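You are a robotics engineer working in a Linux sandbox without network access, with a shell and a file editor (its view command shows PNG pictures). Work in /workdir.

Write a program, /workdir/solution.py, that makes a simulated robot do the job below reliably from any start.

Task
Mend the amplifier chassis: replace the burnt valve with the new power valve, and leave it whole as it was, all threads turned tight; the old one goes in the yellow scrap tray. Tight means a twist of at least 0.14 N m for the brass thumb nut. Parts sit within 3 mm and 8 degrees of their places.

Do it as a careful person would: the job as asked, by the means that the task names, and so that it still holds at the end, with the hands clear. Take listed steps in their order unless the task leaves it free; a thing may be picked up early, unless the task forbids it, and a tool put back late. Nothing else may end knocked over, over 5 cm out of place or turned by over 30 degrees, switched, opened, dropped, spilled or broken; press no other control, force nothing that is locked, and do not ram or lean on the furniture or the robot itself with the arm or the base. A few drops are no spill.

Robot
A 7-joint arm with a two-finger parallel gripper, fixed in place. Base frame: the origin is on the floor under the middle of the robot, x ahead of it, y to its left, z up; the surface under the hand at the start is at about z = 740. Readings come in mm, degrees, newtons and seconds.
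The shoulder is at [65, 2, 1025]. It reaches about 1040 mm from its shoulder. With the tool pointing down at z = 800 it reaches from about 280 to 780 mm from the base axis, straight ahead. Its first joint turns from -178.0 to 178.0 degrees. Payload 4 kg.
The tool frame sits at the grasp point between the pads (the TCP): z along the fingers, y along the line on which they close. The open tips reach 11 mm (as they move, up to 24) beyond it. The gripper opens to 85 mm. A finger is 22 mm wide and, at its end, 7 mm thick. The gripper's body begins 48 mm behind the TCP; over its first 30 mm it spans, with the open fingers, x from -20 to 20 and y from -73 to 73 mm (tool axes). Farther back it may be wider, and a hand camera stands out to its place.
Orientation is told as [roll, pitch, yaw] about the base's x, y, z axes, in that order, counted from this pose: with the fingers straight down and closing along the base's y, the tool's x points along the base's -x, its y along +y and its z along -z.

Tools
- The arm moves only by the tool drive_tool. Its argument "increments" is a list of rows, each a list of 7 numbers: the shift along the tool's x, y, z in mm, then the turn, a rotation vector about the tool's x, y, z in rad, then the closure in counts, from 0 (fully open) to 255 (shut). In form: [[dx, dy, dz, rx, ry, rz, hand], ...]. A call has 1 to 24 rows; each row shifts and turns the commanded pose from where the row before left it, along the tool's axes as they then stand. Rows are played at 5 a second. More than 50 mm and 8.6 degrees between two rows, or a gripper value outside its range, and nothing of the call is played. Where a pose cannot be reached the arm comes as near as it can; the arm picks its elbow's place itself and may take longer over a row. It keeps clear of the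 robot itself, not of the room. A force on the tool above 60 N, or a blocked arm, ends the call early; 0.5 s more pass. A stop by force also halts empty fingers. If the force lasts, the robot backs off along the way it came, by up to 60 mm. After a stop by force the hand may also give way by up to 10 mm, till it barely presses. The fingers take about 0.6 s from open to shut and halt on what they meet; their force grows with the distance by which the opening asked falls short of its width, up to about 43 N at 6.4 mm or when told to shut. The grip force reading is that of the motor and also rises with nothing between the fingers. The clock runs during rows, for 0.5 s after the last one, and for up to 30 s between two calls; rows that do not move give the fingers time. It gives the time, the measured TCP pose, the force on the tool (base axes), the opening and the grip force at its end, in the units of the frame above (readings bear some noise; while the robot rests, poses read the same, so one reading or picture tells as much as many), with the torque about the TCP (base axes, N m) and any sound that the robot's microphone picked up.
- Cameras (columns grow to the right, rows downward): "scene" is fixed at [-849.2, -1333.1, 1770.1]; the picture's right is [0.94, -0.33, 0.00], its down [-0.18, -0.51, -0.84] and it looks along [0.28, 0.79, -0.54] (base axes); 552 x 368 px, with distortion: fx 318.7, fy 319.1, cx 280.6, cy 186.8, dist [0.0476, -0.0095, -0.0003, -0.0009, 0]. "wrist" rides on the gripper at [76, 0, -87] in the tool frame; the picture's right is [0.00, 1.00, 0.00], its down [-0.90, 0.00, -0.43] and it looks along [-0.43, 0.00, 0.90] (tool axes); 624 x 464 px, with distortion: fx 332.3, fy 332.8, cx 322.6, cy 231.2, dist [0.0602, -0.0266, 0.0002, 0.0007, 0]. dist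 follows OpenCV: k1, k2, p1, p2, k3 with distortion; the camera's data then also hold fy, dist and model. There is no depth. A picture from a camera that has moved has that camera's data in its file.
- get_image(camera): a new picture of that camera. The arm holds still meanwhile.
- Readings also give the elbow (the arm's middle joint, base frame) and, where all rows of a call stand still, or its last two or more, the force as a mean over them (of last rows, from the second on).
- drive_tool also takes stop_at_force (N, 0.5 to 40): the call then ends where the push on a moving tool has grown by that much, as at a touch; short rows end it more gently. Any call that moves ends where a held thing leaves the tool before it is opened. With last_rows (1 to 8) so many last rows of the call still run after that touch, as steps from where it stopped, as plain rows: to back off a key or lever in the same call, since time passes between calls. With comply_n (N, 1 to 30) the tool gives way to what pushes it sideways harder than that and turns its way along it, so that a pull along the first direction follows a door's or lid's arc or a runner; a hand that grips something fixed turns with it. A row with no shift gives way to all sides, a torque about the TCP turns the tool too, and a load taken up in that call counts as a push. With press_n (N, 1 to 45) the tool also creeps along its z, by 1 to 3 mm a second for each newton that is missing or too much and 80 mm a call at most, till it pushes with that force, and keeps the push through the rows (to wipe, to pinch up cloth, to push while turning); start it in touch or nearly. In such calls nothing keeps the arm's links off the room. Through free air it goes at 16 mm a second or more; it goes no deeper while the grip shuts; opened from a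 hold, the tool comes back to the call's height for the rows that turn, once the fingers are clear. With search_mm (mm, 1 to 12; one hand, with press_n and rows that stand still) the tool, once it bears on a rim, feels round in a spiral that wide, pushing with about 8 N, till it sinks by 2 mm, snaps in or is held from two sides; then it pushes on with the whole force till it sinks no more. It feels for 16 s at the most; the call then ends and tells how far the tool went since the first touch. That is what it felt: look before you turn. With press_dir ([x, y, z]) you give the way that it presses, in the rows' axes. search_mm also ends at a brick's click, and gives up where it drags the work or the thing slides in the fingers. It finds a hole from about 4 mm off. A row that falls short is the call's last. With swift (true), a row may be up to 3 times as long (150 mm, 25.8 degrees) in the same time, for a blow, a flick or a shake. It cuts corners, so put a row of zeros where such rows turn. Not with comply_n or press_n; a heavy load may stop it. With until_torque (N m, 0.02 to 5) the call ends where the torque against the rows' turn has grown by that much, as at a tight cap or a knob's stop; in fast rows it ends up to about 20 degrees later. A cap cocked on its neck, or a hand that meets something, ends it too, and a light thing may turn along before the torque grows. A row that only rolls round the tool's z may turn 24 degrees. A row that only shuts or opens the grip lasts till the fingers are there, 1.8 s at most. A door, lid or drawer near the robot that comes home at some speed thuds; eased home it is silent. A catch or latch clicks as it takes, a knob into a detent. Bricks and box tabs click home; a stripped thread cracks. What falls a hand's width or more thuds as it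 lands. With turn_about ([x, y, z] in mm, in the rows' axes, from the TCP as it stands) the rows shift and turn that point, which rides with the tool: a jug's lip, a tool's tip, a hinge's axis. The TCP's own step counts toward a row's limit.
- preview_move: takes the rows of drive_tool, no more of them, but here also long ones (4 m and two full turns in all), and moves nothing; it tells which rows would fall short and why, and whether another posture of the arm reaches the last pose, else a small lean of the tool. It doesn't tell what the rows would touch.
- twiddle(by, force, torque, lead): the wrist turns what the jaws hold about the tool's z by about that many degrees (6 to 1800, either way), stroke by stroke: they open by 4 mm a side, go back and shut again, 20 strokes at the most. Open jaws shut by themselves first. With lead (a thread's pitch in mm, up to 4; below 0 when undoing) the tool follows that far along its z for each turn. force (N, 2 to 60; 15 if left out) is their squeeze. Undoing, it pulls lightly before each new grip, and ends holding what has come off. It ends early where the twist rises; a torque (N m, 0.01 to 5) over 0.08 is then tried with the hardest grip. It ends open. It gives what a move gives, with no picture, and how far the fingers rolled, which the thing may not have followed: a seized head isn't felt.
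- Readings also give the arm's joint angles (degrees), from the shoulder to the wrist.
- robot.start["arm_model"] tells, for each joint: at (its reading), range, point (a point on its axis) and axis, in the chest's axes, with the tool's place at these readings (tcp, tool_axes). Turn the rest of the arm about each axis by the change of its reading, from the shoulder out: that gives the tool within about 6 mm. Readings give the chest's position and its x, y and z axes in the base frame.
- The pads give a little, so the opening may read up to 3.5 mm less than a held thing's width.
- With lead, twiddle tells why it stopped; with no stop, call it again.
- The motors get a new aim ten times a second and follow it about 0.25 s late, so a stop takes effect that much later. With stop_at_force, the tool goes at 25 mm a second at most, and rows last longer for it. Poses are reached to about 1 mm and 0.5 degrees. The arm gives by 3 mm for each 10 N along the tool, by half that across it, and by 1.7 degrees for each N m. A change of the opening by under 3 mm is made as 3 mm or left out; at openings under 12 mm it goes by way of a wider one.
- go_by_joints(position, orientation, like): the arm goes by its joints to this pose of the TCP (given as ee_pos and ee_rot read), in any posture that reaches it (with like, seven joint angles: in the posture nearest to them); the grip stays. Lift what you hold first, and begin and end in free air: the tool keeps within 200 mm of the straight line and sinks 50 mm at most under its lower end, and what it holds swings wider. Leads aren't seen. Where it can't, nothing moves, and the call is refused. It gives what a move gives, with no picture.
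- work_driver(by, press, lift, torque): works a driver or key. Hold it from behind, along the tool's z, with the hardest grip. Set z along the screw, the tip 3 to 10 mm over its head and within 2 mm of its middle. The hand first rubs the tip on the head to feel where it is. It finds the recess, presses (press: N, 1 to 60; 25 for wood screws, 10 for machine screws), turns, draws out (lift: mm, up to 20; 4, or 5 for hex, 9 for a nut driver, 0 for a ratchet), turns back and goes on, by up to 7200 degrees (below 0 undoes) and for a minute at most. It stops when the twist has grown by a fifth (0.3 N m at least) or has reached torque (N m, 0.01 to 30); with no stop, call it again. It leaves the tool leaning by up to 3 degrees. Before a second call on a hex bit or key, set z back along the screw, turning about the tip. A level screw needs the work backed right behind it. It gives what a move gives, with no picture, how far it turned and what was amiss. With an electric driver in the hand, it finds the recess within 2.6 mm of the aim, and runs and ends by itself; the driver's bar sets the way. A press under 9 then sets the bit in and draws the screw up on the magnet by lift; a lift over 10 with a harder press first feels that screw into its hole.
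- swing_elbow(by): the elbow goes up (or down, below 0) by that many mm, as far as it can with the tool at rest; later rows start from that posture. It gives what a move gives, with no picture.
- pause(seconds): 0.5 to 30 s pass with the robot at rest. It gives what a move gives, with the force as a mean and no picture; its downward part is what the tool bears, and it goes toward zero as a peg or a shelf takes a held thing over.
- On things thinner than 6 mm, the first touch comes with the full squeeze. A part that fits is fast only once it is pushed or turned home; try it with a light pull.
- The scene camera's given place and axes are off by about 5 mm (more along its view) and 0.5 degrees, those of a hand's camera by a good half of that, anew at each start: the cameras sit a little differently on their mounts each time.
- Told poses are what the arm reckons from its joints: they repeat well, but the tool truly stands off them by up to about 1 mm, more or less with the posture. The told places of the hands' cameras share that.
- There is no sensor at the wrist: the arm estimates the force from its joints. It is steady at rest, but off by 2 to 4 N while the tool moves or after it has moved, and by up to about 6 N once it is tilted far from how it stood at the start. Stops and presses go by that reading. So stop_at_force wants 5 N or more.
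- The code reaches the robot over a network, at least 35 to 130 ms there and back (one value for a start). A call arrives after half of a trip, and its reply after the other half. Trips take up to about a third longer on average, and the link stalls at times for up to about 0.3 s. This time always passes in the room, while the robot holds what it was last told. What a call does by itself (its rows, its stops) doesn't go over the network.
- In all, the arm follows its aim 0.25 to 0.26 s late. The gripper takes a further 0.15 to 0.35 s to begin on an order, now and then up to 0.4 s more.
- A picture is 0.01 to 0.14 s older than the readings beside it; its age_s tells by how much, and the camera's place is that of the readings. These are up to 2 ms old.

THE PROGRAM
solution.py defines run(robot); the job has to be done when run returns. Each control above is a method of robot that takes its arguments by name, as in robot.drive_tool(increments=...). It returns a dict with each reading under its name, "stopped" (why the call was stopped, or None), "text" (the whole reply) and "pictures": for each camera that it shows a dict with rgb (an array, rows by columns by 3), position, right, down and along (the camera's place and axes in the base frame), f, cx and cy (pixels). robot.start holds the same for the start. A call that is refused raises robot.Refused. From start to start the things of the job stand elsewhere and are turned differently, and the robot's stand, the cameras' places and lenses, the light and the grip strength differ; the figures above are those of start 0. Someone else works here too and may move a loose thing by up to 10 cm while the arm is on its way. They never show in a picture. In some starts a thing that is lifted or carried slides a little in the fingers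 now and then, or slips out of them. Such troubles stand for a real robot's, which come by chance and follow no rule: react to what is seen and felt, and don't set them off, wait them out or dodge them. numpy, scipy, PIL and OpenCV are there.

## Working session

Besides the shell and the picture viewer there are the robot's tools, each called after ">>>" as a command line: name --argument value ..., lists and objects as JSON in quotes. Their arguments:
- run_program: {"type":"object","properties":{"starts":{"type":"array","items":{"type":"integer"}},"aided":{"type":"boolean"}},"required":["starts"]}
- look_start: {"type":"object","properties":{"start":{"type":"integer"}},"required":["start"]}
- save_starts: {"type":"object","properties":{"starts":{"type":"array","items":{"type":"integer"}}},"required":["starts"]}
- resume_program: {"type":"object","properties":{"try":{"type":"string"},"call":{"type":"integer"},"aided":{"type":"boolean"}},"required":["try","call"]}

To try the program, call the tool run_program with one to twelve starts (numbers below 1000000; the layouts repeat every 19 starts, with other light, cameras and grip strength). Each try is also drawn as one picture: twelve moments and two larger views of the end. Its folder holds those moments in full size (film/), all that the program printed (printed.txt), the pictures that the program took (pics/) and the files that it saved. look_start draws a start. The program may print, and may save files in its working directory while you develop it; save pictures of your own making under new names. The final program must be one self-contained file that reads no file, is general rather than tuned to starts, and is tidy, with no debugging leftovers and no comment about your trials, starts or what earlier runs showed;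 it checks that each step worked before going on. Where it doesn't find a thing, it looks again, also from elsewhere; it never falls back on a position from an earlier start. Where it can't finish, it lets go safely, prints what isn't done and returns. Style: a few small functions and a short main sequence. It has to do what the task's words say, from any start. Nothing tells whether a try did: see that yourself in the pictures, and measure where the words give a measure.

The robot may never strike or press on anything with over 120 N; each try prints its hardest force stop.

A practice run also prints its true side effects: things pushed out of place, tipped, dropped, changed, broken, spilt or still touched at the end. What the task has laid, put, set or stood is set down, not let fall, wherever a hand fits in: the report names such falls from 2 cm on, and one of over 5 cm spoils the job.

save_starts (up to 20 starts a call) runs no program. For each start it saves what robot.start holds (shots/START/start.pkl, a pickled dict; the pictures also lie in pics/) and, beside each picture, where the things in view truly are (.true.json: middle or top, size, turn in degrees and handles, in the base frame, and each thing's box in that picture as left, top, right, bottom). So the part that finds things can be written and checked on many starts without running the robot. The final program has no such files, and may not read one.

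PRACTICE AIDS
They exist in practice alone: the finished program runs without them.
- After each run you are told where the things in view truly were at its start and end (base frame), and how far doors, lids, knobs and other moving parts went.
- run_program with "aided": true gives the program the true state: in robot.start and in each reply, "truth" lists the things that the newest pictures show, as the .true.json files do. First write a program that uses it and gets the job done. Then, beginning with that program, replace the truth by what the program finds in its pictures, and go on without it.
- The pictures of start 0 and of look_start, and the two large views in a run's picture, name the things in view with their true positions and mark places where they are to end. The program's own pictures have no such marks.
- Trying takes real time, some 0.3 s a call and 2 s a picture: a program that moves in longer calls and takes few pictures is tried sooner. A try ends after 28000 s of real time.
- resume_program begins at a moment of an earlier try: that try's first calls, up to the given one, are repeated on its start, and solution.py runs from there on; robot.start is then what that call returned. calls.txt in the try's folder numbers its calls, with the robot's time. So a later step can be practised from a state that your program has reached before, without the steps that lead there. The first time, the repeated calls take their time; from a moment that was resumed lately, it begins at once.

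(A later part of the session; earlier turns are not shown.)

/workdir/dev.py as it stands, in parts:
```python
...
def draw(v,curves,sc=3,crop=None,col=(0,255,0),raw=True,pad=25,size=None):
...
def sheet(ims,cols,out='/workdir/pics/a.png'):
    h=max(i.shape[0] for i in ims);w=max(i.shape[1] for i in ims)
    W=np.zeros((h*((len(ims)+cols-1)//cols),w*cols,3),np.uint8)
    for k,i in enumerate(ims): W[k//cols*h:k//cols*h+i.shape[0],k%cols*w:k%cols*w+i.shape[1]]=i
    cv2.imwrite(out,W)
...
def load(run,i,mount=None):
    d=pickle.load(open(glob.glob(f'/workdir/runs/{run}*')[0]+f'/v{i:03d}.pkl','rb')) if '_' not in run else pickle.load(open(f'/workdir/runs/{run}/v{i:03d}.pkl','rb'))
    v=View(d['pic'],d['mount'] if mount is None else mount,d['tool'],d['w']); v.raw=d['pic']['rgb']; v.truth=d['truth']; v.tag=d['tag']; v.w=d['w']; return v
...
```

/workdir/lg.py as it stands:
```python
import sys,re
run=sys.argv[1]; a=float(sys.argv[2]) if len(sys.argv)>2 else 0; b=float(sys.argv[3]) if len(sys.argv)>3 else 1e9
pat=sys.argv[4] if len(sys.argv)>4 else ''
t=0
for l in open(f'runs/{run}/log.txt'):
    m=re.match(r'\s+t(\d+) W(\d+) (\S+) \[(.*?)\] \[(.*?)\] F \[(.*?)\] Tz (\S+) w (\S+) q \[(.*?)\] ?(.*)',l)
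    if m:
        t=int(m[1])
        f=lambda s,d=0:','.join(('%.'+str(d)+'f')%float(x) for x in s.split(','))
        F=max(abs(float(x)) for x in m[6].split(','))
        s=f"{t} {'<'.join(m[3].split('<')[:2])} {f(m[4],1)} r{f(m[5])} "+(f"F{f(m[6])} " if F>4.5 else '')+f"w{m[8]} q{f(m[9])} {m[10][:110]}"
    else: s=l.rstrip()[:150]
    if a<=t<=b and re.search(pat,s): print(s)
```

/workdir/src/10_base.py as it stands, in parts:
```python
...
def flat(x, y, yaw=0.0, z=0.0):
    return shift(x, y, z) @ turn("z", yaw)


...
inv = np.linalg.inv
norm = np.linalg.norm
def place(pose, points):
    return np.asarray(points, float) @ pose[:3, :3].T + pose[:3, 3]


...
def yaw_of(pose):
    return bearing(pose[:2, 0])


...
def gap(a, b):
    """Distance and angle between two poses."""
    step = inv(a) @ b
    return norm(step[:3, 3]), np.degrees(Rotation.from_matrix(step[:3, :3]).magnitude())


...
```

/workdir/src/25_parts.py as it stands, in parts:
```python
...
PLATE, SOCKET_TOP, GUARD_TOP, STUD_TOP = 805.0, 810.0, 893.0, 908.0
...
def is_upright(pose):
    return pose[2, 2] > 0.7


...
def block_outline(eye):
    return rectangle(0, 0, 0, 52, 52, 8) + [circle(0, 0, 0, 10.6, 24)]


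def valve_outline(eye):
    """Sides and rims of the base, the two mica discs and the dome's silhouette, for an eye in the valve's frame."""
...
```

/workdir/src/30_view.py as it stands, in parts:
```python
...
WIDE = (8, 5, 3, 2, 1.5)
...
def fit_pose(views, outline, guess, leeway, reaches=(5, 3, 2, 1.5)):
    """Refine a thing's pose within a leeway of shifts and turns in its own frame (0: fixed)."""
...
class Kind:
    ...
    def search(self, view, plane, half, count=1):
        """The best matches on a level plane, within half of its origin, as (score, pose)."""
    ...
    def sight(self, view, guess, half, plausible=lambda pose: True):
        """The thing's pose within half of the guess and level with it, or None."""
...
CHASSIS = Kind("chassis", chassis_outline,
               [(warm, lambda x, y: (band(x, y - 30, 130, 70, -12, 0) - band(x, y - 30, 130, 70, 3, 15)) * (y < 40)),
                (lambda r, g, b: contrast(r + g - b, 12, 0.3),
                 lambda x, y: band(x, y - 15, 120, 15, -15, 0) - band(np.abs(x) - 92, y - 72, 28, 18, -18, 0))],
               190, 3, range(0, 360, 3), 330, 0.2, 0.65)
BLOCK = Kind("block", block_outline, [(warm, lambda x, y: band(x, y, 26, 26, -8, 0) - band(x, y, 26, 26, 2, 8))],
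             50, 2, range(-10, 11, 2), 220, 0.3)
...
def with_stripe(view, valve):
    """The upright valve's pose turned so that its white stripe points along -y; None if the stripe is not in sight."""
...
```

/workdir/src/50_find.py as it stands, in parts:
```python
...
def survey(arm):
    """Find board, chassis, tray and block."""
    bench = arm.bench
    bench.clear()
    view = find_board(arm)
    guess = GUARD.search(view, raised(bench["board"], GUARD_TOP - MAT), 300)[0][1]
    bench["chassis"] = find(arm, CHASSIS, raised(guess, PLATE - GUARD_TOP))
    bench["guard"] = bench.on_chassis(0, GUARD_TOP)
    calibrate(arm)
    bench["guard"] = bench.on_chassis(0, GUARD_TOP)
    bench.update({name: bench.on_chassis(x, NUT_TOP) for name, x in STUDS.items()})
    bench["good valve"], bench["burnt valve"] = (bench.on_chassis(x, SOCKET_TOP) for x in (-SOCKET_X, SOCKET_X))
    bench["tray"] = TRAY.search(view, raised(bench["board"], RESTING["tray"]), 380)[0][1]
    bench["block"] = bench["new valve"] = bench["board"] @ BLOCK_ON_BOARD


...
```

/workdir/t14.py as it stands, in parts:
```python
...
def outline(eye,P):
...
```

```bash
cd /workdir; for s in 13 1 16 4 17 21; do grep '^    t' runs/018_start$s/log.txt | tail -1 | cut -c1-20; done; cat > t28.py <<'EOF'
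from dev import *
ims=[]
for run,ids in (('018_start4',(1,2,3)),('018_start21',(1,2,3))):
  for i in ids:
    v=load(run,i); t=[t for t in v.truth if t['name']=='red valve guard'][0]; C=flat(*t['centre'][:2],t['yaw'],PLATE)
    f=CHASSIS.search(v,C,120,4); 
    p,q=fit_pose([v],CHASSIS.outline,f[0][1],(10,10,0,0,0,5),WIDE)
    print(run,i,v.tag,[(round(s,2),round(gap(p_,C)[0]),round(gap(p_,C)[1])) for s,p_ in f],'q',round(q,2),gap(p,C))
    ims.append(draw(v,[place(p,c) for c in CHASSIS.outline(0)],sc=1,crop=(0,0,624,464)))
sheet(ims,3)
EOF
python3 t28.py
```

```text
    t552 W627 move<s
    t828 W812 move<h
    t755 W791 move<t
    t126 W125 move<h
    t214 W210 move<t
    t149 W142 move<h
018_start4 1 view_of<find_board<survey [(np.float64(0.71), 0, 0), (np.float64(0.51), 42, 0), (np.float64(0.38), 48, 0), (np.float64(0.33), 81, 0)] q 0.65 (np.float64(3.263749858558034), np.float64(0.5453070843019653))
018_start4 2 view_of<find<survey [(np.float64(0.71), 3, 3), (np.float64(0.48), 39, 0), (np.float64(0.47), 39, 0), (np.float64(0.31), 81, 0)] q 0.42 (np.float64(1.6207903086164392), np.float64(1.955898729200201))
018_start4 3 view_of<find<survey [(np.float64(0.69), 3, 3), (np.float64(0.44), 39, 0), (np.float64(0.44), 45, 0), (np.float64(0.28), 90, 0)] q 0.59 (np.float64(1.4990186750123837), np.float64(1.9652657723680729))
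018_start21 1 view_of<find_board<survey [(np.float64(0.5), 4, 6), (np.float64(0.33), 52, 174), (np.float64(0.31), 45, 87), (np.float64(0.3), 45, 0)] q 0.81 (np.float64(1.885682757734452), np.float64(0.172930641029001))
018_start21 2 view_of<find<survey [(np.float64(0.62), 12, 3), (np.float64(0.42), 39, 0), (np.float64(0.3), 39, 3), (np.float64(0.29), 92, 60)] q 0.43 (np.float64(5.322290323913384), np.float64(1.9067890013003965))
018_start21 3 view_of<find<survey [(np.float64(0.56), 12, 6), (np.float64(0.36), 36, 3), (np.float64(0.31), 44, 6), (np.float64(0.29), 91, 180)] q 0.75 (np.float64(3.0488092043980655), np.float64(0.22254792964747505))
```

View /workdir/pics/a.png

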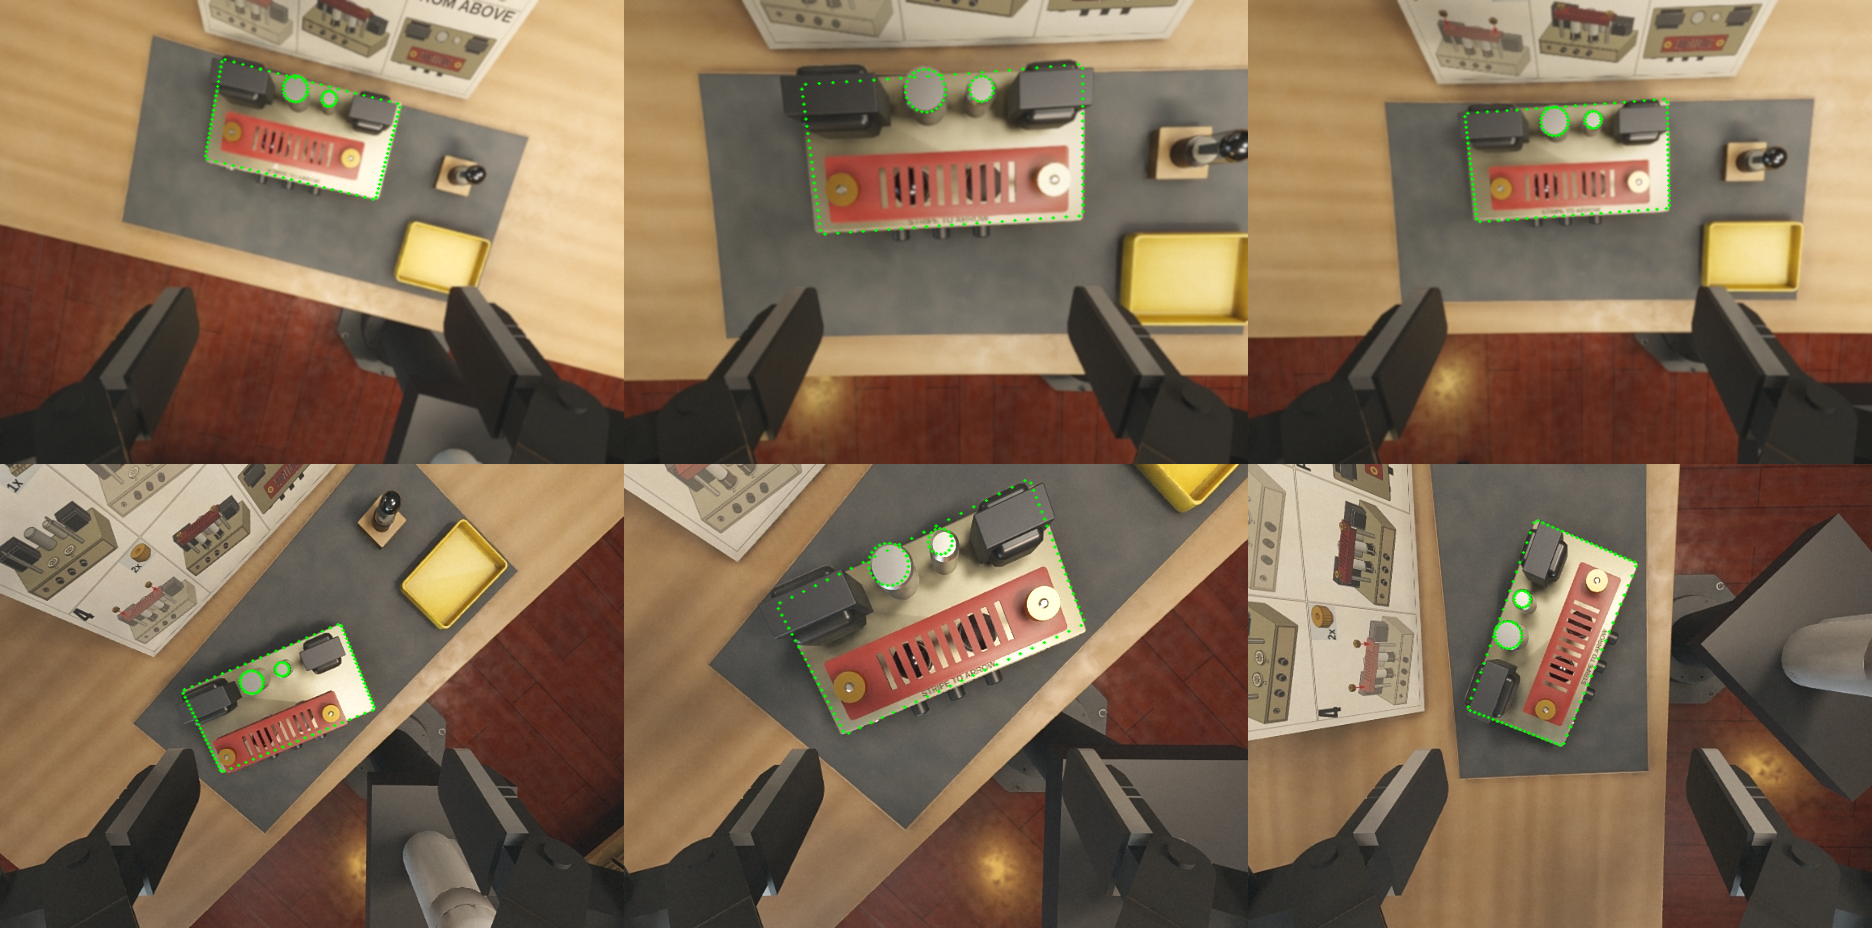

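```bash
cd /workdir && python3 lg.py 018_start13 45 200 | cut -c1-170; echo; python3 lg.py 018_start17 45 215 | cut -c1-170
```

```text
45 by_joints<swing 203.3,-777.8,947.3 r-0,-22,-60 w85.0 q-82,60,1,29,-10,69,-154 
46 move<travel 202.9,-777.9,878.4 r-0,-22,-60 w85.0 q-82,61,1,38,-11,58,-152 
  [look 8] view_of<find_standing_spare<find_spare<ready_spare
47 move<travel 202.8,-777.6,947.5 r-0,-22,-60 w85.0 q-82,60,3,29,-12,69,-154 
54 by_joints<swing 220.6,-743.9,946.8 r-0,18,75 w85.0 q-74,60,0,28,8,76,-31 
55 move<travel 221.2,-744.7,880.2 r0,18,75 w85.0 q-74,61,0,37,9,66,-33 
  [look 9] view_of<find<find_loose<find_spare
58 move<travel 204.3,-792.5,845.1 r0,18,105 w85.0 q-81,71,-9,21,7,69,4 
  [look 10] view_of<find<find_loose<find_spare
60 grip<plan_grasp 203.6,-793.1,846.4 r0,18,105 w35.9 q-81,71,-9,21,7,69,4 
62 move<travel 195.5,-753.5,958.4 r0,18,105 w35.9 q-82,58,-9,30,6,73,3 
66 by_joints<swing 238.5,-767.7,965.0 r25,-0,180 w35.9 q-75,55,-2,37,9,63,71 
68 move<travel 246.4,-807.2,832.2 r25,-0,180 w35.9 q-74,69,-1,31,9,55,70 
  [look 11] reach_for<take<ready_spare
70 move<settle 247.8,-814.2,818.4 r25,-0,179 w35.9 q-74,72,-1,28,9,56,69 
71 by_joints<settle 247.8,-814.3,818.2 r25,-0,179 w35.9 q-74,72,-1,28,9,56,69 
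73 move<reach_for 248.0,-830.6,783.3 r25,-0,179 w35.9 q-75,79,0,18,9,58,70 
74 grip<take 248.1,-830.7,783.7 r25,-0,179 w27.7 q-75,79,0,18,9,58,70 
76 move<lift 247.7,-830.7,808.4 r25,0,179 w27.7 q-75,78,-1,16,8,62,71 
82 move<travel 239.1,-791.0,966.4 r25,0,179 w27.7 q-75,62,-1,22,8,71,72 
85 by_joints<by_joints 223.5,-747.3,964.5 r13,13,133 w27.7 q-75,57,0,30,4,73,26 
88 by_joints<by_joints 209.2,-698.3,963.9 r-1,12,83 w27.7 q-75,53,1,38,2,76,-20 
94 by_joints<by_joints 183.3,-586.5,968.7 r-0,0,-13 w27.7 q-76,43,3,56,-1,80,-113 
95 move<travel 183.1,-586.7,816.3 r-0,0,-13 w27.7 q-76,51,3,69,-2,59,-113 
98 move<put_down 183.4,-587.1,784.9 r-0,0,-13 w27.7 q-76,53,3,70,-2,55,-112 stopped in row 9: the force on the tool changed by as much as was asked; the commanded pose no
99 grip<release 183.4,-587.0,784.8 r-0,0,-13 w36.3 q-76,53,3,70,-2,55,-112 
101 move<draw_back 182.8,-586.1,838.9 r-0,0,-13 w36.3 q-76,49,4,68,-3,61,-112 
103 move<travel 257.5,-583.3,878.8 r-0,17,15 w36.3 q-59,52,7,58,11,73,-104 
  [look 12] view_of<find<find_loose<find_spare
105 grip<plan_grasp 257.9,-582.9,878.5 r-0,17,15 w36.3 q-59,52,7,58,11,73,-104 
106 move<travel 257.2,-582.6,958.2 r-0,17,15 w36.3 q-60,48,6,50,12,84,-101 
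118 by_joints<swing 146.2,-577.2,956.2 r-0,47,166 w36.3 q-105,41,-1,81,-50,67,115 
120 move<travel 145.8,-578.2,812.1 r-0,47,166 w36.3 q-106,55,-3,85,-56,57,131 
  [look 13] reach_for<take<ready_spare
121 move<settle 157.1,-579.7,800.9 r-0,47,166 w36.3 q-105,56,-3,86,-58,54,131 
122 by_joints<settle 157.2,-579.7,801.2 r-0,47,166 w36.3 q-105,56,-3,86,-58,54,131 
124 move<reach_for 184.3,-586.9,774.9 r-0,47,166 w36.3 q-103,59,-5,85,-60,51,132 
125 grip<take 184.3,-587.0,774.7 r-0,47,166 w27.3 q-103,59,-5,85,-60,51,132 
127 move<lift 184.5,-587.2,799.1 r-0,47,166 w27.3 q-103,56,-4,86,-58,52,130 
129 move<travel 184.7,-586.9,956.8 r-0,47,166 w27.3 q-101,41,-1,81,-52,64,112 
132 by_joints<by_joints 175.0,-642.3,890.1 r6,4,-153 w27.3 q-83,51,-1,55,-4,68,110 
135 by_joints<by_joints 216.0,-781.0,1007.5 r-0,-45,-130 w27.3 q-63,61,1,29,41,72,107 
137 move<travel 216.8,-781.0,868.3 r-0,-45,-130 w27.3 q-62,66,5,43,43,58,94 
  [look 14] check_load<check_stripe<stand_in_block<ready_spare
140 move<travel 215.5,-778.8,868.9 r-0,-44,-120 w27.3 q-64,60,3,55,46,45,97 
  [look 15] check_load<stand_in_block<ready_spare
141 move<settle 213.4,-775.6,846.7 r-0,-44,-120 w27.3 q-63,61,5,57,47,43,94 
142 by_joints<settle 213.4,-775.7,846.6 r-0,-44,-120 w27.3 q-63,61,5,57,47,43,94 
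144 move<lower 213.7,-775.6,828.7 r-0,-44,-120 w27.3 q-63,63,6,58,48,41,92 
146 grip<release 213.6,-775.7,828.3 r-0,-44,-120 w35.9 q-63,63,6,57,48,41,92 
148 move<draw_back 231.6,-742.7,864.9 r-0,-44,-120 w35.9 q-60,57,6,64,48,43,90 
149 move<travel 231.0,-742.9,956.8 r-0,-44,-120 w35.9 q-62,51,3,59,44,51,100 
163 by_joints<swing 185.7,-750.9,957.7 r-0,-22,-60 w35.9 q-82,53,4,41,-13,64,-151 
164 move<travel 186.4,-751.4,912.9 r-0,-22,-60 w35.9 q-83,55,1,47,-12,57,-150 
  [look 16] view_of<find_standing_spare<find_spare<ready_spare
166 move<travel 177.3,-757.3,912.9 r0,-22,-45 w35.9 q-88,59,-3,36,-13,66,-134 
  [look 17] view_of<find_standing_spare<find_spare<ready_spare
167 move<travel 177.9,-757.5,958.4 r0,-22,-45 w35.9 q-87,59,-2,29,-13,74,-136 
181 by_joints<swing 227.7,-751.2,958.9 r-0,-22,-120 w35.9 q-70,63,0,21,17,81,130 
182 move<travel 227.3,-751.2,913.3 r-0,-22,-120 w35.9 q-70,62,0,30,18,72,127 
  [look 18] view_of<find_standing_spare<find_spare<ready_spare
183 grip<plan_grasp 227.3,-751.2,913.0 r-0,-22,-120 w35.9 q-71,63,0,30,18,72,127 
184 grip<plan_grasp 227.3,-751.2,913.1 r-0,-22,-120 w35.9 q-71,63,0,30,18,72,127 
185 move<travel 223.6,-761.1,887.1 r0,-25,-119 w35.9 q-70,62,0,36,19,64,125 
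  [look 19] reach_for<take<ready_spare
186 move<settle 218.4,-766.6,868.7 r-0,-25,-119 w35.9 q-71,64,0,35,19,64,125 
187 by_joints<settle 218.5,-766.5,869.6 r-0,-25,-119 w35.9 q-71,64,0,35,19,64,125 
189 move<reach_for 210.0,-780.4,833.6 r-0,-25,-119 w35.9 q-72,68,0,32,19,62,126 
191 grip<take 210.5,-780.9,834.8 r0,-25,-119 w27.3 q-72,68,0,32,19,62,126 
193 move<lift 209.6,-780.6,859.2 r0,-25,-119 w27.3 q-72,67,0,30,19,65,127 
194 move<travel 209.0,-780.8,874.1 r-0,-25,-110 w27.3 q-74,63,-2,36,19,60,136 
  [look 20] check_load<check_stripe<stand_in_block<ready_spare
199 move<travel 201.4,-741.3,1015.3 r-0,-25,-110 w27.3 q-74,52,-3,35,18,72,139 

53 by_joints<swing 614.3,210.7,947.8 r-0,-22,45 w85.2 q16,30,2,88,-18,42,-138 
54 move<travel 614.7,210.6,878.9 r-0,-22,45 w85.2 q15,35,0,94,-21,32,-134 
  [look 8] view_of<find_standing_spare<find_spare<ready_spare
55 move<travel 614.3,210.2,947.6 r-0,-22,45 w85.2 q16,30,1,89,-17,42,-138 
58 by_joints<swing 600.4,259.6,946.3 r0,17,120 w85.2 q34,44,0,60,17,76,-98 
59 move<travel 600.5,259.6,879.8 r0,17,120 w85.2 q35,48,1,66,17,67,-101 
  [look 9] view_of<find<find_loose<find_spare
61 move<travel 627.0,284.9,879.1 r0,18,135 w85.2 q34,50,-1,62,20,65,-88 
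  [look 10] view_of<find<find_loose<find_spare
64 grip<plan_grasp 626.8,285.1,878.9 r0,18,135 w36.3 q34,49,-1,62,20,65,-88 
67 move<travel 697.7,209.6,831.6 r-11,-20,146 w36.3 q3,69,-23,33,0,84,-48 
  [look 11] reach_for<take<ready_spare
68 move<settle 694.0,214.9,815.8 r-11,-20,146 w36.3 q3,69,-23,35,0,81,-48 
69 by_joints<settle 694.2,214.7,816.3 r-11,-20,146 w36.3 q3,69,-23,36,0,81,-48 
71 move<reach_for 687.0,228.0,780.6 r-11,-20,146 w36.3 q3,71,-23,39,0,76,-48 
73 grip<take 687.1,228.1,780.9 r-11,-20,146 w27.9 q3,71,-23,39,0,76,-48 
75 move<lift 687.5,227.9,806.3 r-11,-19,146 w27.9 q3,69,-23,38,0,78,-49 
81 move<travel 687.0,228.1,964.1 r-11,-19,146 w27.6 q7,65,-22,17,-1,102,-54 
85 by_joints<swing 519.1,241.1,964.2 r-0,-20,73 w27.6 q18,24,0,94,-21,51,-112 
87 move<travel 519.4,240.1,810.7 r-0,-20,73 w27.6 q14,38,-5,104,-28,28,-100 
89 move<put_down 519.3,240.0,780.6 r-0,-20,73 w27.6 q12,42,-7,105,-30,23,-97 stopped in row 9: the force on the tool changed by as much as was asked; the commanded pose n
91 grip<release 519.6,240.5,780.2 r0,-20,73 w36.3 q12,42,-7,105,-30,23,-97 
92 move<draw_back 514.3,222.0,831.9 r-0,-20,73 w36.3 q13,35,-4,105,-28,30,-99 
95 move<travel 518.7,321.8,878.4 r0,18,105 w36.3 q50,48,14,66,5,73,-116 
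  [look 12] view_of<find<find_loose<find_spare
96 grip<plan_grasp 518.5,321.8,878.3 r0,18,105 w36.3 q50,48,14,66,5,73,-117 
98 move<travel 519.6,322.4,958.1 r0,18,105 w36.3 q50,45,15,58,5,85,-114 
111 by_joints<swing 508.8,207.6,957.1 r-0,47,-107 w36.3 q41,37,63,115,-82,82,133 
113 move<travel 509.0,207.4,811.8 r0,47,-107 w36.3 q33,56,52,120,-99,84,153 
  [look 13] reach_for<take<ready_spare
114 move<settle 511.3,218.9,800.7 r-0,47,-108 w36.3 q34,57,50,120,-102,83,153 
115 by_joints<settle 511.6,218.8,801.4 r0,47,-108 w36.3 q33,56,49,120,-101,81,153 
117 move<reach_for 519.2,245.4,774.8 r-0,47,-108 w36.3 q35,60,46,118,-106,79,153 
119 grip<take 520.4,245.3,774.6 r0,47,-108 w27.3 q35,60,46,118,-107,79,153 
121 move<lift 519.7,245.7,800.3 r0,47,-108 w27.3 q36,56,47,118,-104,78,150 
127 by_joints<swing 433.6,199.3,1121.5 r-0,0,-22 w27.6 q27,15,0,74,0,90,130 
128 by_joints<swing 452.4,158.5,1121.8 r0,0,-37 w27.6 q24,14,3,75,-1,90,122 
132 by_joints<swing 614.2,223.3,1007.6 r0,-45,-20 w27.6 q40,27,0,95,56,47,82 
134 move<travel 613.6,223.8,867.2 r0,-45,-20 w27.6 q45,41,7,103,74,34,55 
  [look 14] check_load<check_stripe<stand_in_block<ready_spare
136 move<travel 613.4,223.2,1008.3 r0,-45,-20 w27.6 q39,27,-1,95,56,47,82 
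143 by_joints<swing 353.2,376.8,1028.7 r-0,17,-135 w27.3 q53,12,0,98,3,52,-9 
  [look 15] view_of<find<find_chassis
149 by_joints<swing 627.0,209.2,1007.7 r1,-45,110 w27.3 q0,52,0,47,-41,97,-69 
150 move<travel 626.4,209.2,867.8 r0,-45,110 w27.3 q0,59,0,58,-41,82,-56 
  [look 16] check_load<check_stripe<stand_in_block<ready_spare
153 move<travel 625.9,209.1,1008.2 r0,-45,110 w27.3 q0,52,0,48,-41,96,-69 
157 by_joints<swing 328.2,376.8,1029.2 r0,18,-135 w27.3 q55,10,-1,100,4,51,-14 
  [look 17] view_of<find<find_chassis
163 by_joints<swing 316.2,421.9,1148.0 r-0,18,165 w27.3 q70,22,1,61,16,93,-82 
  [look 18] view_of<find<find_chassis
166 move<travel 315.4,421.0,1029.0 r-0,18,165 w27.3 q70,23,1,81,17,73,-89 
  [look 19] view_of<find<find_chassis
171 by_joints<swing 626.7,208.4,1007.7 r0,-45,110 w27.3 q0,52,-2,47,-40,96,-69 
173 move<travel 626.8,209.5,867.6 r0,-45,110 w27.3 q0,60,0,58,-41,82,-57 
  [look 20] check_load<check_stripe<stand_in_block<ready_spare
175 move<travel 626.1,209.8,1007.9 r1,-45,110 w27.3 q0,52,-1,47,-41,96,-69 
179 by_joints<swing 328.2,377.4,1028.8 r-0,18,-135 w27.3 q56,10,0,100,4,51,-14 
  [look 21] view_of<find<find_chassis
185 by_joints<swing 316.2,422.4,1147.4 r0,18,165 w27.3 q70,22,1,61,16,93,-82 
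  [look 22] view_of<find<find_chassis
188 move<travel 315.9,421.4,1029.9 r-0,18,165 w27.3 q70,24,1,81,17,73,-89 
  [look 23] view_of<find<find_chassis
193 by_joints<swing 626.2,209.0,1007.7 r0,-45,110 w27.3 q0,52,-2,47,-40,96,-69 
195 move<travel 626.0,209.4,867.3 r0,-45,110 w27.3 q0,60,-1,57,-41,82,-57 
  [look 24] check_load<check_stripe<stand_in_block<ready_spare
201 move<travel 625.6,209.6,1008.1 r1,-45,110 w27.3 q0,52,-1,47,-40,96,-69 
212 by_joints<swing 521.5,247.1,957.6 r-0,47,-108 w27.3 q45,37,61,113,-85,78,128 
214 move<travel 523.2,239.1,823.8 r-0,49,-108 F-8,-17,35 w27.3 q36,55,51,118,-102,83,148 
```

```bash
cd /workdir && cat > t29.py <<'EOF'
import sys
from dev import *
# usage: run idx... ; draws the held valve / bench valve fit
run=sys.argv[1]; ims=[]
for i in map(int,sys.argv[2:]):
    v=load(run,i); d=pickle.load(open(f'runs/{run}/v{i:03d}.pkl','rb'))
    held=d['load'] is not None
    name=d['load'] or ('burnt valve' if 'scrap' in d['tag'] else 'new valve')
    g=d['tool']@d['held'] if held else d['bench'][name]
    lee=(2,2,3,1.5,1.5,0) if held else (3,3,0,0,0,0) if is_upright(g) else (0,2,2,2,0,0)
    p,q=fit_pose([v],valve_outline,g,lee,(12,*WIDE))
    tv=[(t['centre'],t['yaw'],t['tilt']) for t in v.truth if 'valve' in t['name'] and 'guard' not in t['name'] and norm(np.array(t['centre'])-place(g,(0,0,31)))<40]
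    st=with_stripe(v,p) if is_upright(p) else None
    print(i,d['tag'][:40],'guess',place(g,(0,0,31)).round(1),'fit',place(p,(0,0,31)).round(1),p[:3,2].round(3),'q %.2f'%q,'stripe',None if st is None else round(yaw_of(st),1),tv, 'block',d['bench']['block'][:2,3])
    im=draw(v,[place(p,c) for c in valve_outline(place(inv(p),v.camera[:3,3]))],size=400,pad=50); cv2.putText(im,str(i),(5,20),0,.6,(0,255,255),2); ims.append(im)
sheet(ims,4)
EOF
python3 t29.py 018_start17 11 13 14 16 && cp pics/a.png pics/b.png; python3 t29.py 018_start13 13 14 15 19 20 21 22 23;  python3 lg.py 018_start13 200 290 | cut -c1-170; python3 -c "
import cv2,numpy as np
a=cv2.imread('/workdir/pics/a.png');b=cv2.imread('/workdir/pics/b.png');w=max(a.shape[1],b.shape[1])
cv2.imwrite('/workdir/pics/a.png',np.vstack([np.pad(x,((0,0),(0,w-x.shape[1]),(0,0))) for x in (b,a)]))"
```

```text
11 reach_for<take<ready_spare guess [659.6 252.9 765.1] fit [659.6 253.1 765.1] [ 0.79 -0.61 -0.04] q 0.88 stripe None [([660.0, 254.0, 765.0], 42.0, 92)] block [623.31 219.26]
13 reach_for<take<ready_spare guess [529.5 275.1 765.1] fit [529.1 274.3 765.1] [-0.3  -0.95 -0.04] q 0.79 stripe None [([531.0, 277.0, 765.0], -23.0, 92)] block [623.31 219.26]
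14 check_load<check_stripe<stand_in_block<r guess [623.3 219.6 837.3] fit [621.5 221.9 840.3] [-0.   -0.01  1.  ] q 0.13 stripe None [([656.0, 211.0, 851.0], -142.0, 81)] block [623.31 219.26]
16 check_load<check_stripe<stand_in_block<r guess [623.4 219.4 837.9] fit [620.1 222.2 837.8] [-0.04 -0.01  1.  ] q 0.25 stripe None [([611.0, 251.0, 849.0], -23.0, 76)] block [623.31 219.26]
13 reach_for<take<ready_spare guess [ 214.7 -593.9  765.1] fit [ 214.  -594.3  765.1] [-0.97  0.24 -0.04] q 0.82 stripe None [([215.0, -593.0, 765.0], 83.0, 92)] block [ 209.19 -788.86]
14 check_load<check_stripe<stand_in_block<r guess [ 209.7 -789.1  838.1] fit [ 208.8 -790.4  836.8] [0.01 0.01 1.  ] q 0.94 stripe None [([209.0, -789.0, 837.0], 68.0, 0)] block [ 209.19 -788.86]
15 check_load<stand_in_block<ready_spare guess [ 209.7 -789.   837.1] fit [ 208.8 -789.6  837.2] [-0. -0.  1.] q 0.94 stripe None [([209.0, -788.0, 837.0], 78.0, 1)] block [ 209.19 -788.86]
19 reach_for<take<ready_spare guess [ 207.5 -786.4  797.5] fit [ 207.2 -786.2  797.5] [0. 0. 1.] q 0.96 stripe None [([207.0, -784.0, 798.0], 77.0, 0)] block [ 206.89 -786.66]
20 check_load<check_stripe<stand_in_block<r guess [ 206.4 -786.5  836.8] fit [ 206.9 -785.9  837. ] [ 0.01 -0.01  1.  ] q 0.97 stripe None [([206.0, -785.0, 837.0], 87.0, 1)] block [ 206.89 -786.66]
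21 check_load<stand_in_block<ready_spare guess [ 206.9 -787.1  838.2] fit [ 206.1 -787.4  836.7] [ 0.01 -0.01  1.  ] q 0.90 stripe None [([205.0, -786.0, 837.0], 167.0, 0)] block [ 206.89 -786.66]
22 check_load<stand_in_block<ready_spare guess [ 201.9 -780.5  837.4] fit [ 202.5 -780.8  839. ] [-0.01  0.    1.  ] q 0.91 stripe None [([201.0, -779.0, 839.0], 166.0, 1)] block [ 201.65 -779.71]
23 check_load<stand_in_block<ready_spare guess [ 201.3 -780.5  837.8] fit [ 201.7 -780.7  837.4] [-0.  0.  1.] q 0.93 stripe None [([200.0, -779.0, 838.0], 166.0, 1)] block [ 201.65 -779.71]
203 by_joints<by_joints 192.3,-729.4,1001.7 r19,-2,179 w27.3 q-77,52,0,36,6,74,76 
207 by_joints<by_joints 189.0,-717.8,998.3 r0,16,110 w27.3 q-80,51,1,36,-3,75,11 
211 by_joints<by_joints 187.3,-710.4,1002.7 r-18,-2,40 w27.3 q-84,51,3,36,-14,78,-53 
215 by_joints<by_joints 187.4,-706.3,1014.8 r1,-25,-30 w27.3 q-88,51,1,37,-23,79,-118 
216 move<travel 202.0,-784.7,875.3 r1,-25,-30 w27.3 q-87,76,3,7,-24,83,-121 
  [look 21] check_load<stand_in_block<ready_spare
218 move<settle 197.1,-777.1,855.0 r-0,-26,-30 w27.3 q-88,70,1,25,-25,71,-115 
219 by_joints<settle 197.1,-777.0,854.7 r-0,-26,-30 w27.3 q-88,70,2,25,-25,71,-115 
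221 move<lower 197.7,-777.1,845.0 r-0,-26,-30 w27.3 q-88,70,1,27,-25,69,-114 stopped in row 10: the force on the tool changed by as much as was asked; the commanded pose 
238 press<lower 197.5,-776.3,844.1 r-0,-26,-28 F0,-3,7 w27.3 q-88,71,1,26,-25,70,-113 the tool went since the first touch: [-0.2, 0.8, -0.5]
239 by_joints<press 197.6,-776.3,845.1 r-0,-26,-28 w27.3 q-88,71,2,26,-25,70,-113 
241 move<stand_in_block 197.5,-777.3,876.0 r0,-26,-30 w27.3 q-88,70,2,21,-25,75,-117 
  [look 22] check_load<stand_in_block<ready_spare
242 move<settle 197.2,-776.2,852.8 r-0,-25,-30 w27.3 q-87,70,3,24,-25,72,-116 
243 by_joints<settle 197.2,-776.2,852.7 r-0,-25,-30 w27.3 q-87,70,3,24,-25,72,-116 
246 move<lower 197.6,-777.1,845.0 r-0,-26,-30 w27.3 q-87,70,2,26,-25,70,-115 stopped in row 10: the force on the tool changed by as much as was asked; the commanded pose 
262 press<lower 197.8,-776.3,844.0 r-1,-26,-30 F-0,-3,8 w27.3 q-87,69,3,29,-26,68,-115 the tool went since the first touch: [0.3, 0.6, -0.6]
263 by_joints<press 197.8,-776.2,844.8 r-1,-26,-30 w27.3 q-87,69,3,29,-26,68,-115 
265 move<stand_in_block 196.7,-777.0,874.8 r-0,-25,-30 w27.3 q-87,70,3,21,-25,75,-117 
  [look 23] check_load<stand_in_block<ready_spare
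266 move<settle 196.6,-776.4,852.8 r-0,-25,-30 w27.3 q-87,70,3,24,-26,72,-116 
267 by_joints<settle 196.4,-776.4,853.2 r-0,-25,-30 w27.3 q-87,70,3,24,-26,72,-116 
270 move<lower 197.3,-777.0,845.0 r-0,-26,-30 w27.3 q-87,70,3,26,-26,70,-115 stopped in row 10: the force on the tool changed by as much as was asked; the commanded pose 
287 press<lower 198.3,-777.3,843.8 r-0,-25,-29 F0,-1,8 w27.3 q-87,71,3,24,-26,71,-114 the tool went since the first touch: [0.6, 0.1, -0.7]
288 by_joints<press 198.1,-777.0,844.8 r-0,-25,-29 w27.3 q-87,71,3,24,-26,71,-114 
290 move<stand_in_block 196.3,-776.4,874.9 r-0,-25,-30 w27.3 q-87,70,4,22,-26,75,-117 
```

View /workdir/pics/a.png

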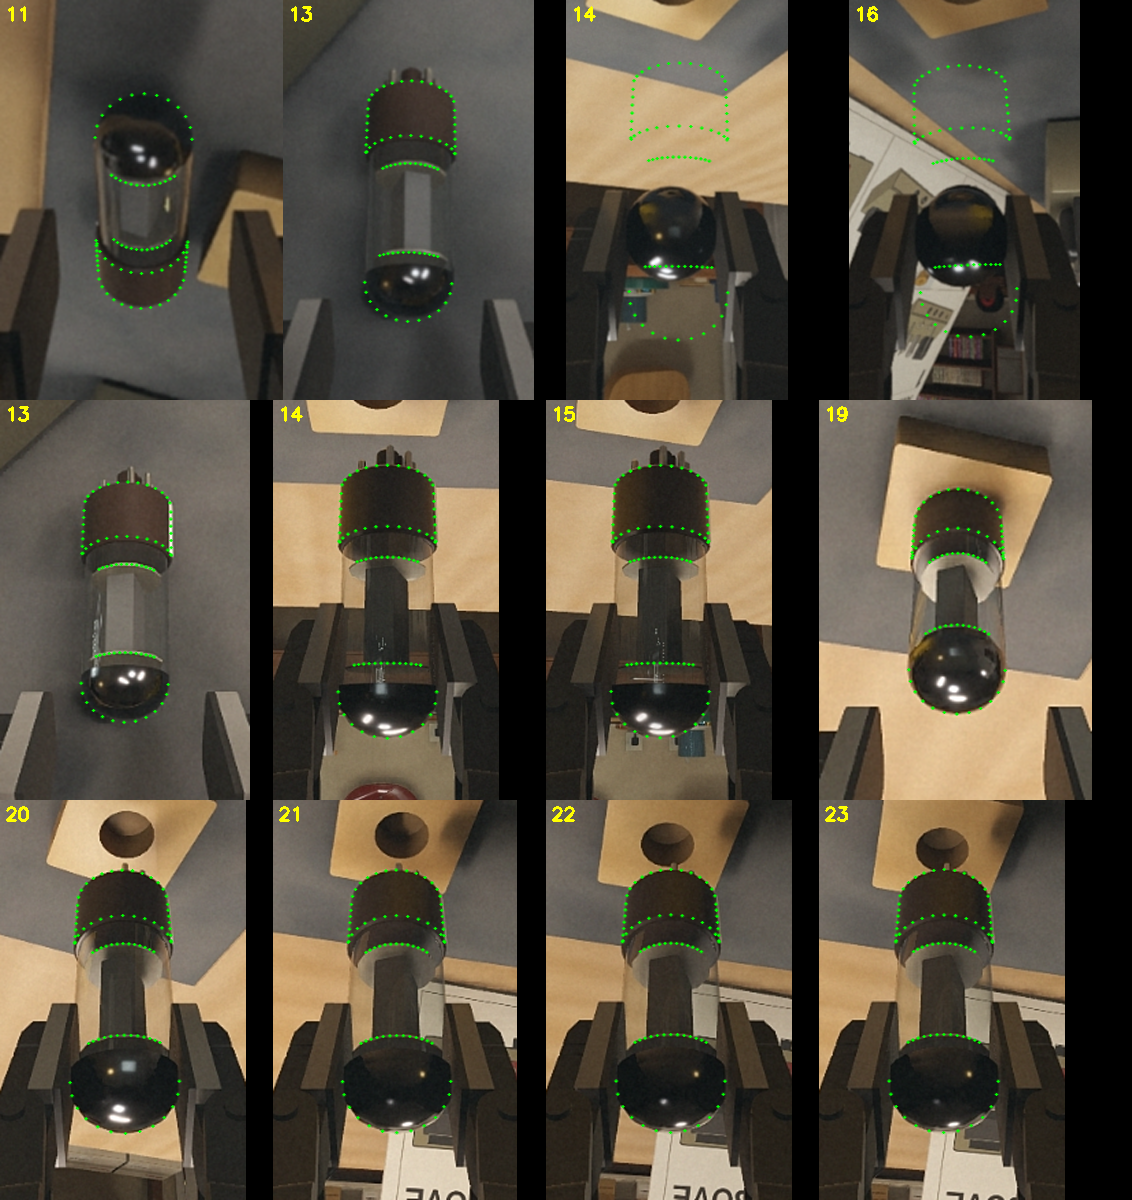

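```bash
cd /workdir && cat > moved.py <<'EOF'
import pickle,sys,glob
last={}
run=sys.argv[1]
for i in range(200):
    try: d=pickle.load(open(f'/workdir/runs/{run}/v{i:03d}.pkl','rb'))
    except: break
    for t in d['truth'] or []:
        if t['name'] in('amplifier chassis','amplifier leaflet','amplifier board','yellow scrap tray'):
            v=(t['centre'],t['yaw']); o=last.get(t['name'])
            if o is None or max(abs(a-b) for a,b in zip(o[0],v[0]))>1.5 or abs(o[1]-v[1])>1.5: print(i,t['name'],v); last[t['name']]=v
EOF
python3 moved.py 018_start17; python3 moved.py 018_start13; cat > t30.py <<'EOF'
from dev import *
run='018_start13'; ims=[]
for i in (8,14,15,20,21,22):
    v=load(run,i); d=pickle.load(open(f'runs/{run}/v{i:03d}.pkl','rb')); b=d['bench']['block']
    s=BLOCK.search(v,b,12,4); p=BLOCK.sight(v,b,12)
    print(i,b[:2,3],[(round(a,2),c[:2,3]) for a,c in s[:2]],None if p is None else (p[:2,3],yaw_of(p)),d['mount'])
    im=draw(v,[place(b if p is None else p,c) for c in block_outline(0)],size=450,pad=50); ims.append(im)
sheet(ims,3)
EOF
python3 t30.py
```

```text
0 amplifier chassis ([404.0, 425.0, 829.0], -50.0)
2 amplifier board ([439.0, 330.0, 753.0], -47.0)
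2 amplifier leaflet ([625.0, 534.0, 873.0], -44.0)
2 yellow scrap tray ([536.0, 116.0, 762.0], -47.0)
14 amplifier chassis ([381.0, 424.0, 829.0], -60.0)
0 amplifier chassis ([384.0, -478.0, 829.0], -143.0)
2 amplifier board ([303.0, -593.0, 753.0], -133.0)
2 amplifier leaflet ([534.0, -764.0, 873.0], -136.0)
4 yellow scrap tray ([97.0, -705.0, 762.0], -133.0)
8 [ 209.19 -788.86] [(np.float64(0.81), array([ 207.64, -784.67])), (np.float64(0.29), array([ 219.31, -795.61]))] (array([ 208.18, -786.4 ]), np.float64(-133.06870692028374)) [ 0.23  1.61  1.9  -0.09  0.13  0.01]
14 [ 209.19 -788.86] [(np.float64(0.88), array([ 206.27, -786.12])), (np.float64(0.15), array([ 219.31, -795.61]))] (array([ 207.8 , -785.79]), np.float64(-132.89913096494985)) [ 0.23  1.61  1.9  -0.09  0.13  0.01]
15 [ 209.19 -788.86] [(np.float64(0.85), array([ 206.27, -786.12])), (np.float64(0.12), array([ 217.94, -797.07]))] (array([ 206.89, -786.66]), np.float64(-132.8496323392923)) [ 0.23  1.61  1.9  -0.09  0.13  0.01]
20 [ 206.89 -786.66] [(np.float64(0.78), array([ 210.97, -782.26])), (np.float64(0.29), array([ 200.09, -793.99]))] (array([ 207.92, -786.05]), np.float64(-132.97529168645565)) [ 0.23  1.61  1.9  -0.09  0.13  0.01]
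21 [ 206.89 -786.66] [(np.float64(0.79), array([ 203.85, -781.12])), (np.float64(0.36), array([ 215.58, -792.  ]))] (array([ 201.65, -779.71]), np.float64(-132.94574785945633)) [ 0.23  1.61  1.9  -0.09  0.13  0.01]
22 [ 201.65 -779.71] [(np.float64(0.76), array([ 203.11, -781.07])), (np.float64(0.04), array([ 188.78, -775.93]))] None [ 0.23  1.61  1.9  -0.09  0.13  0.01]
```

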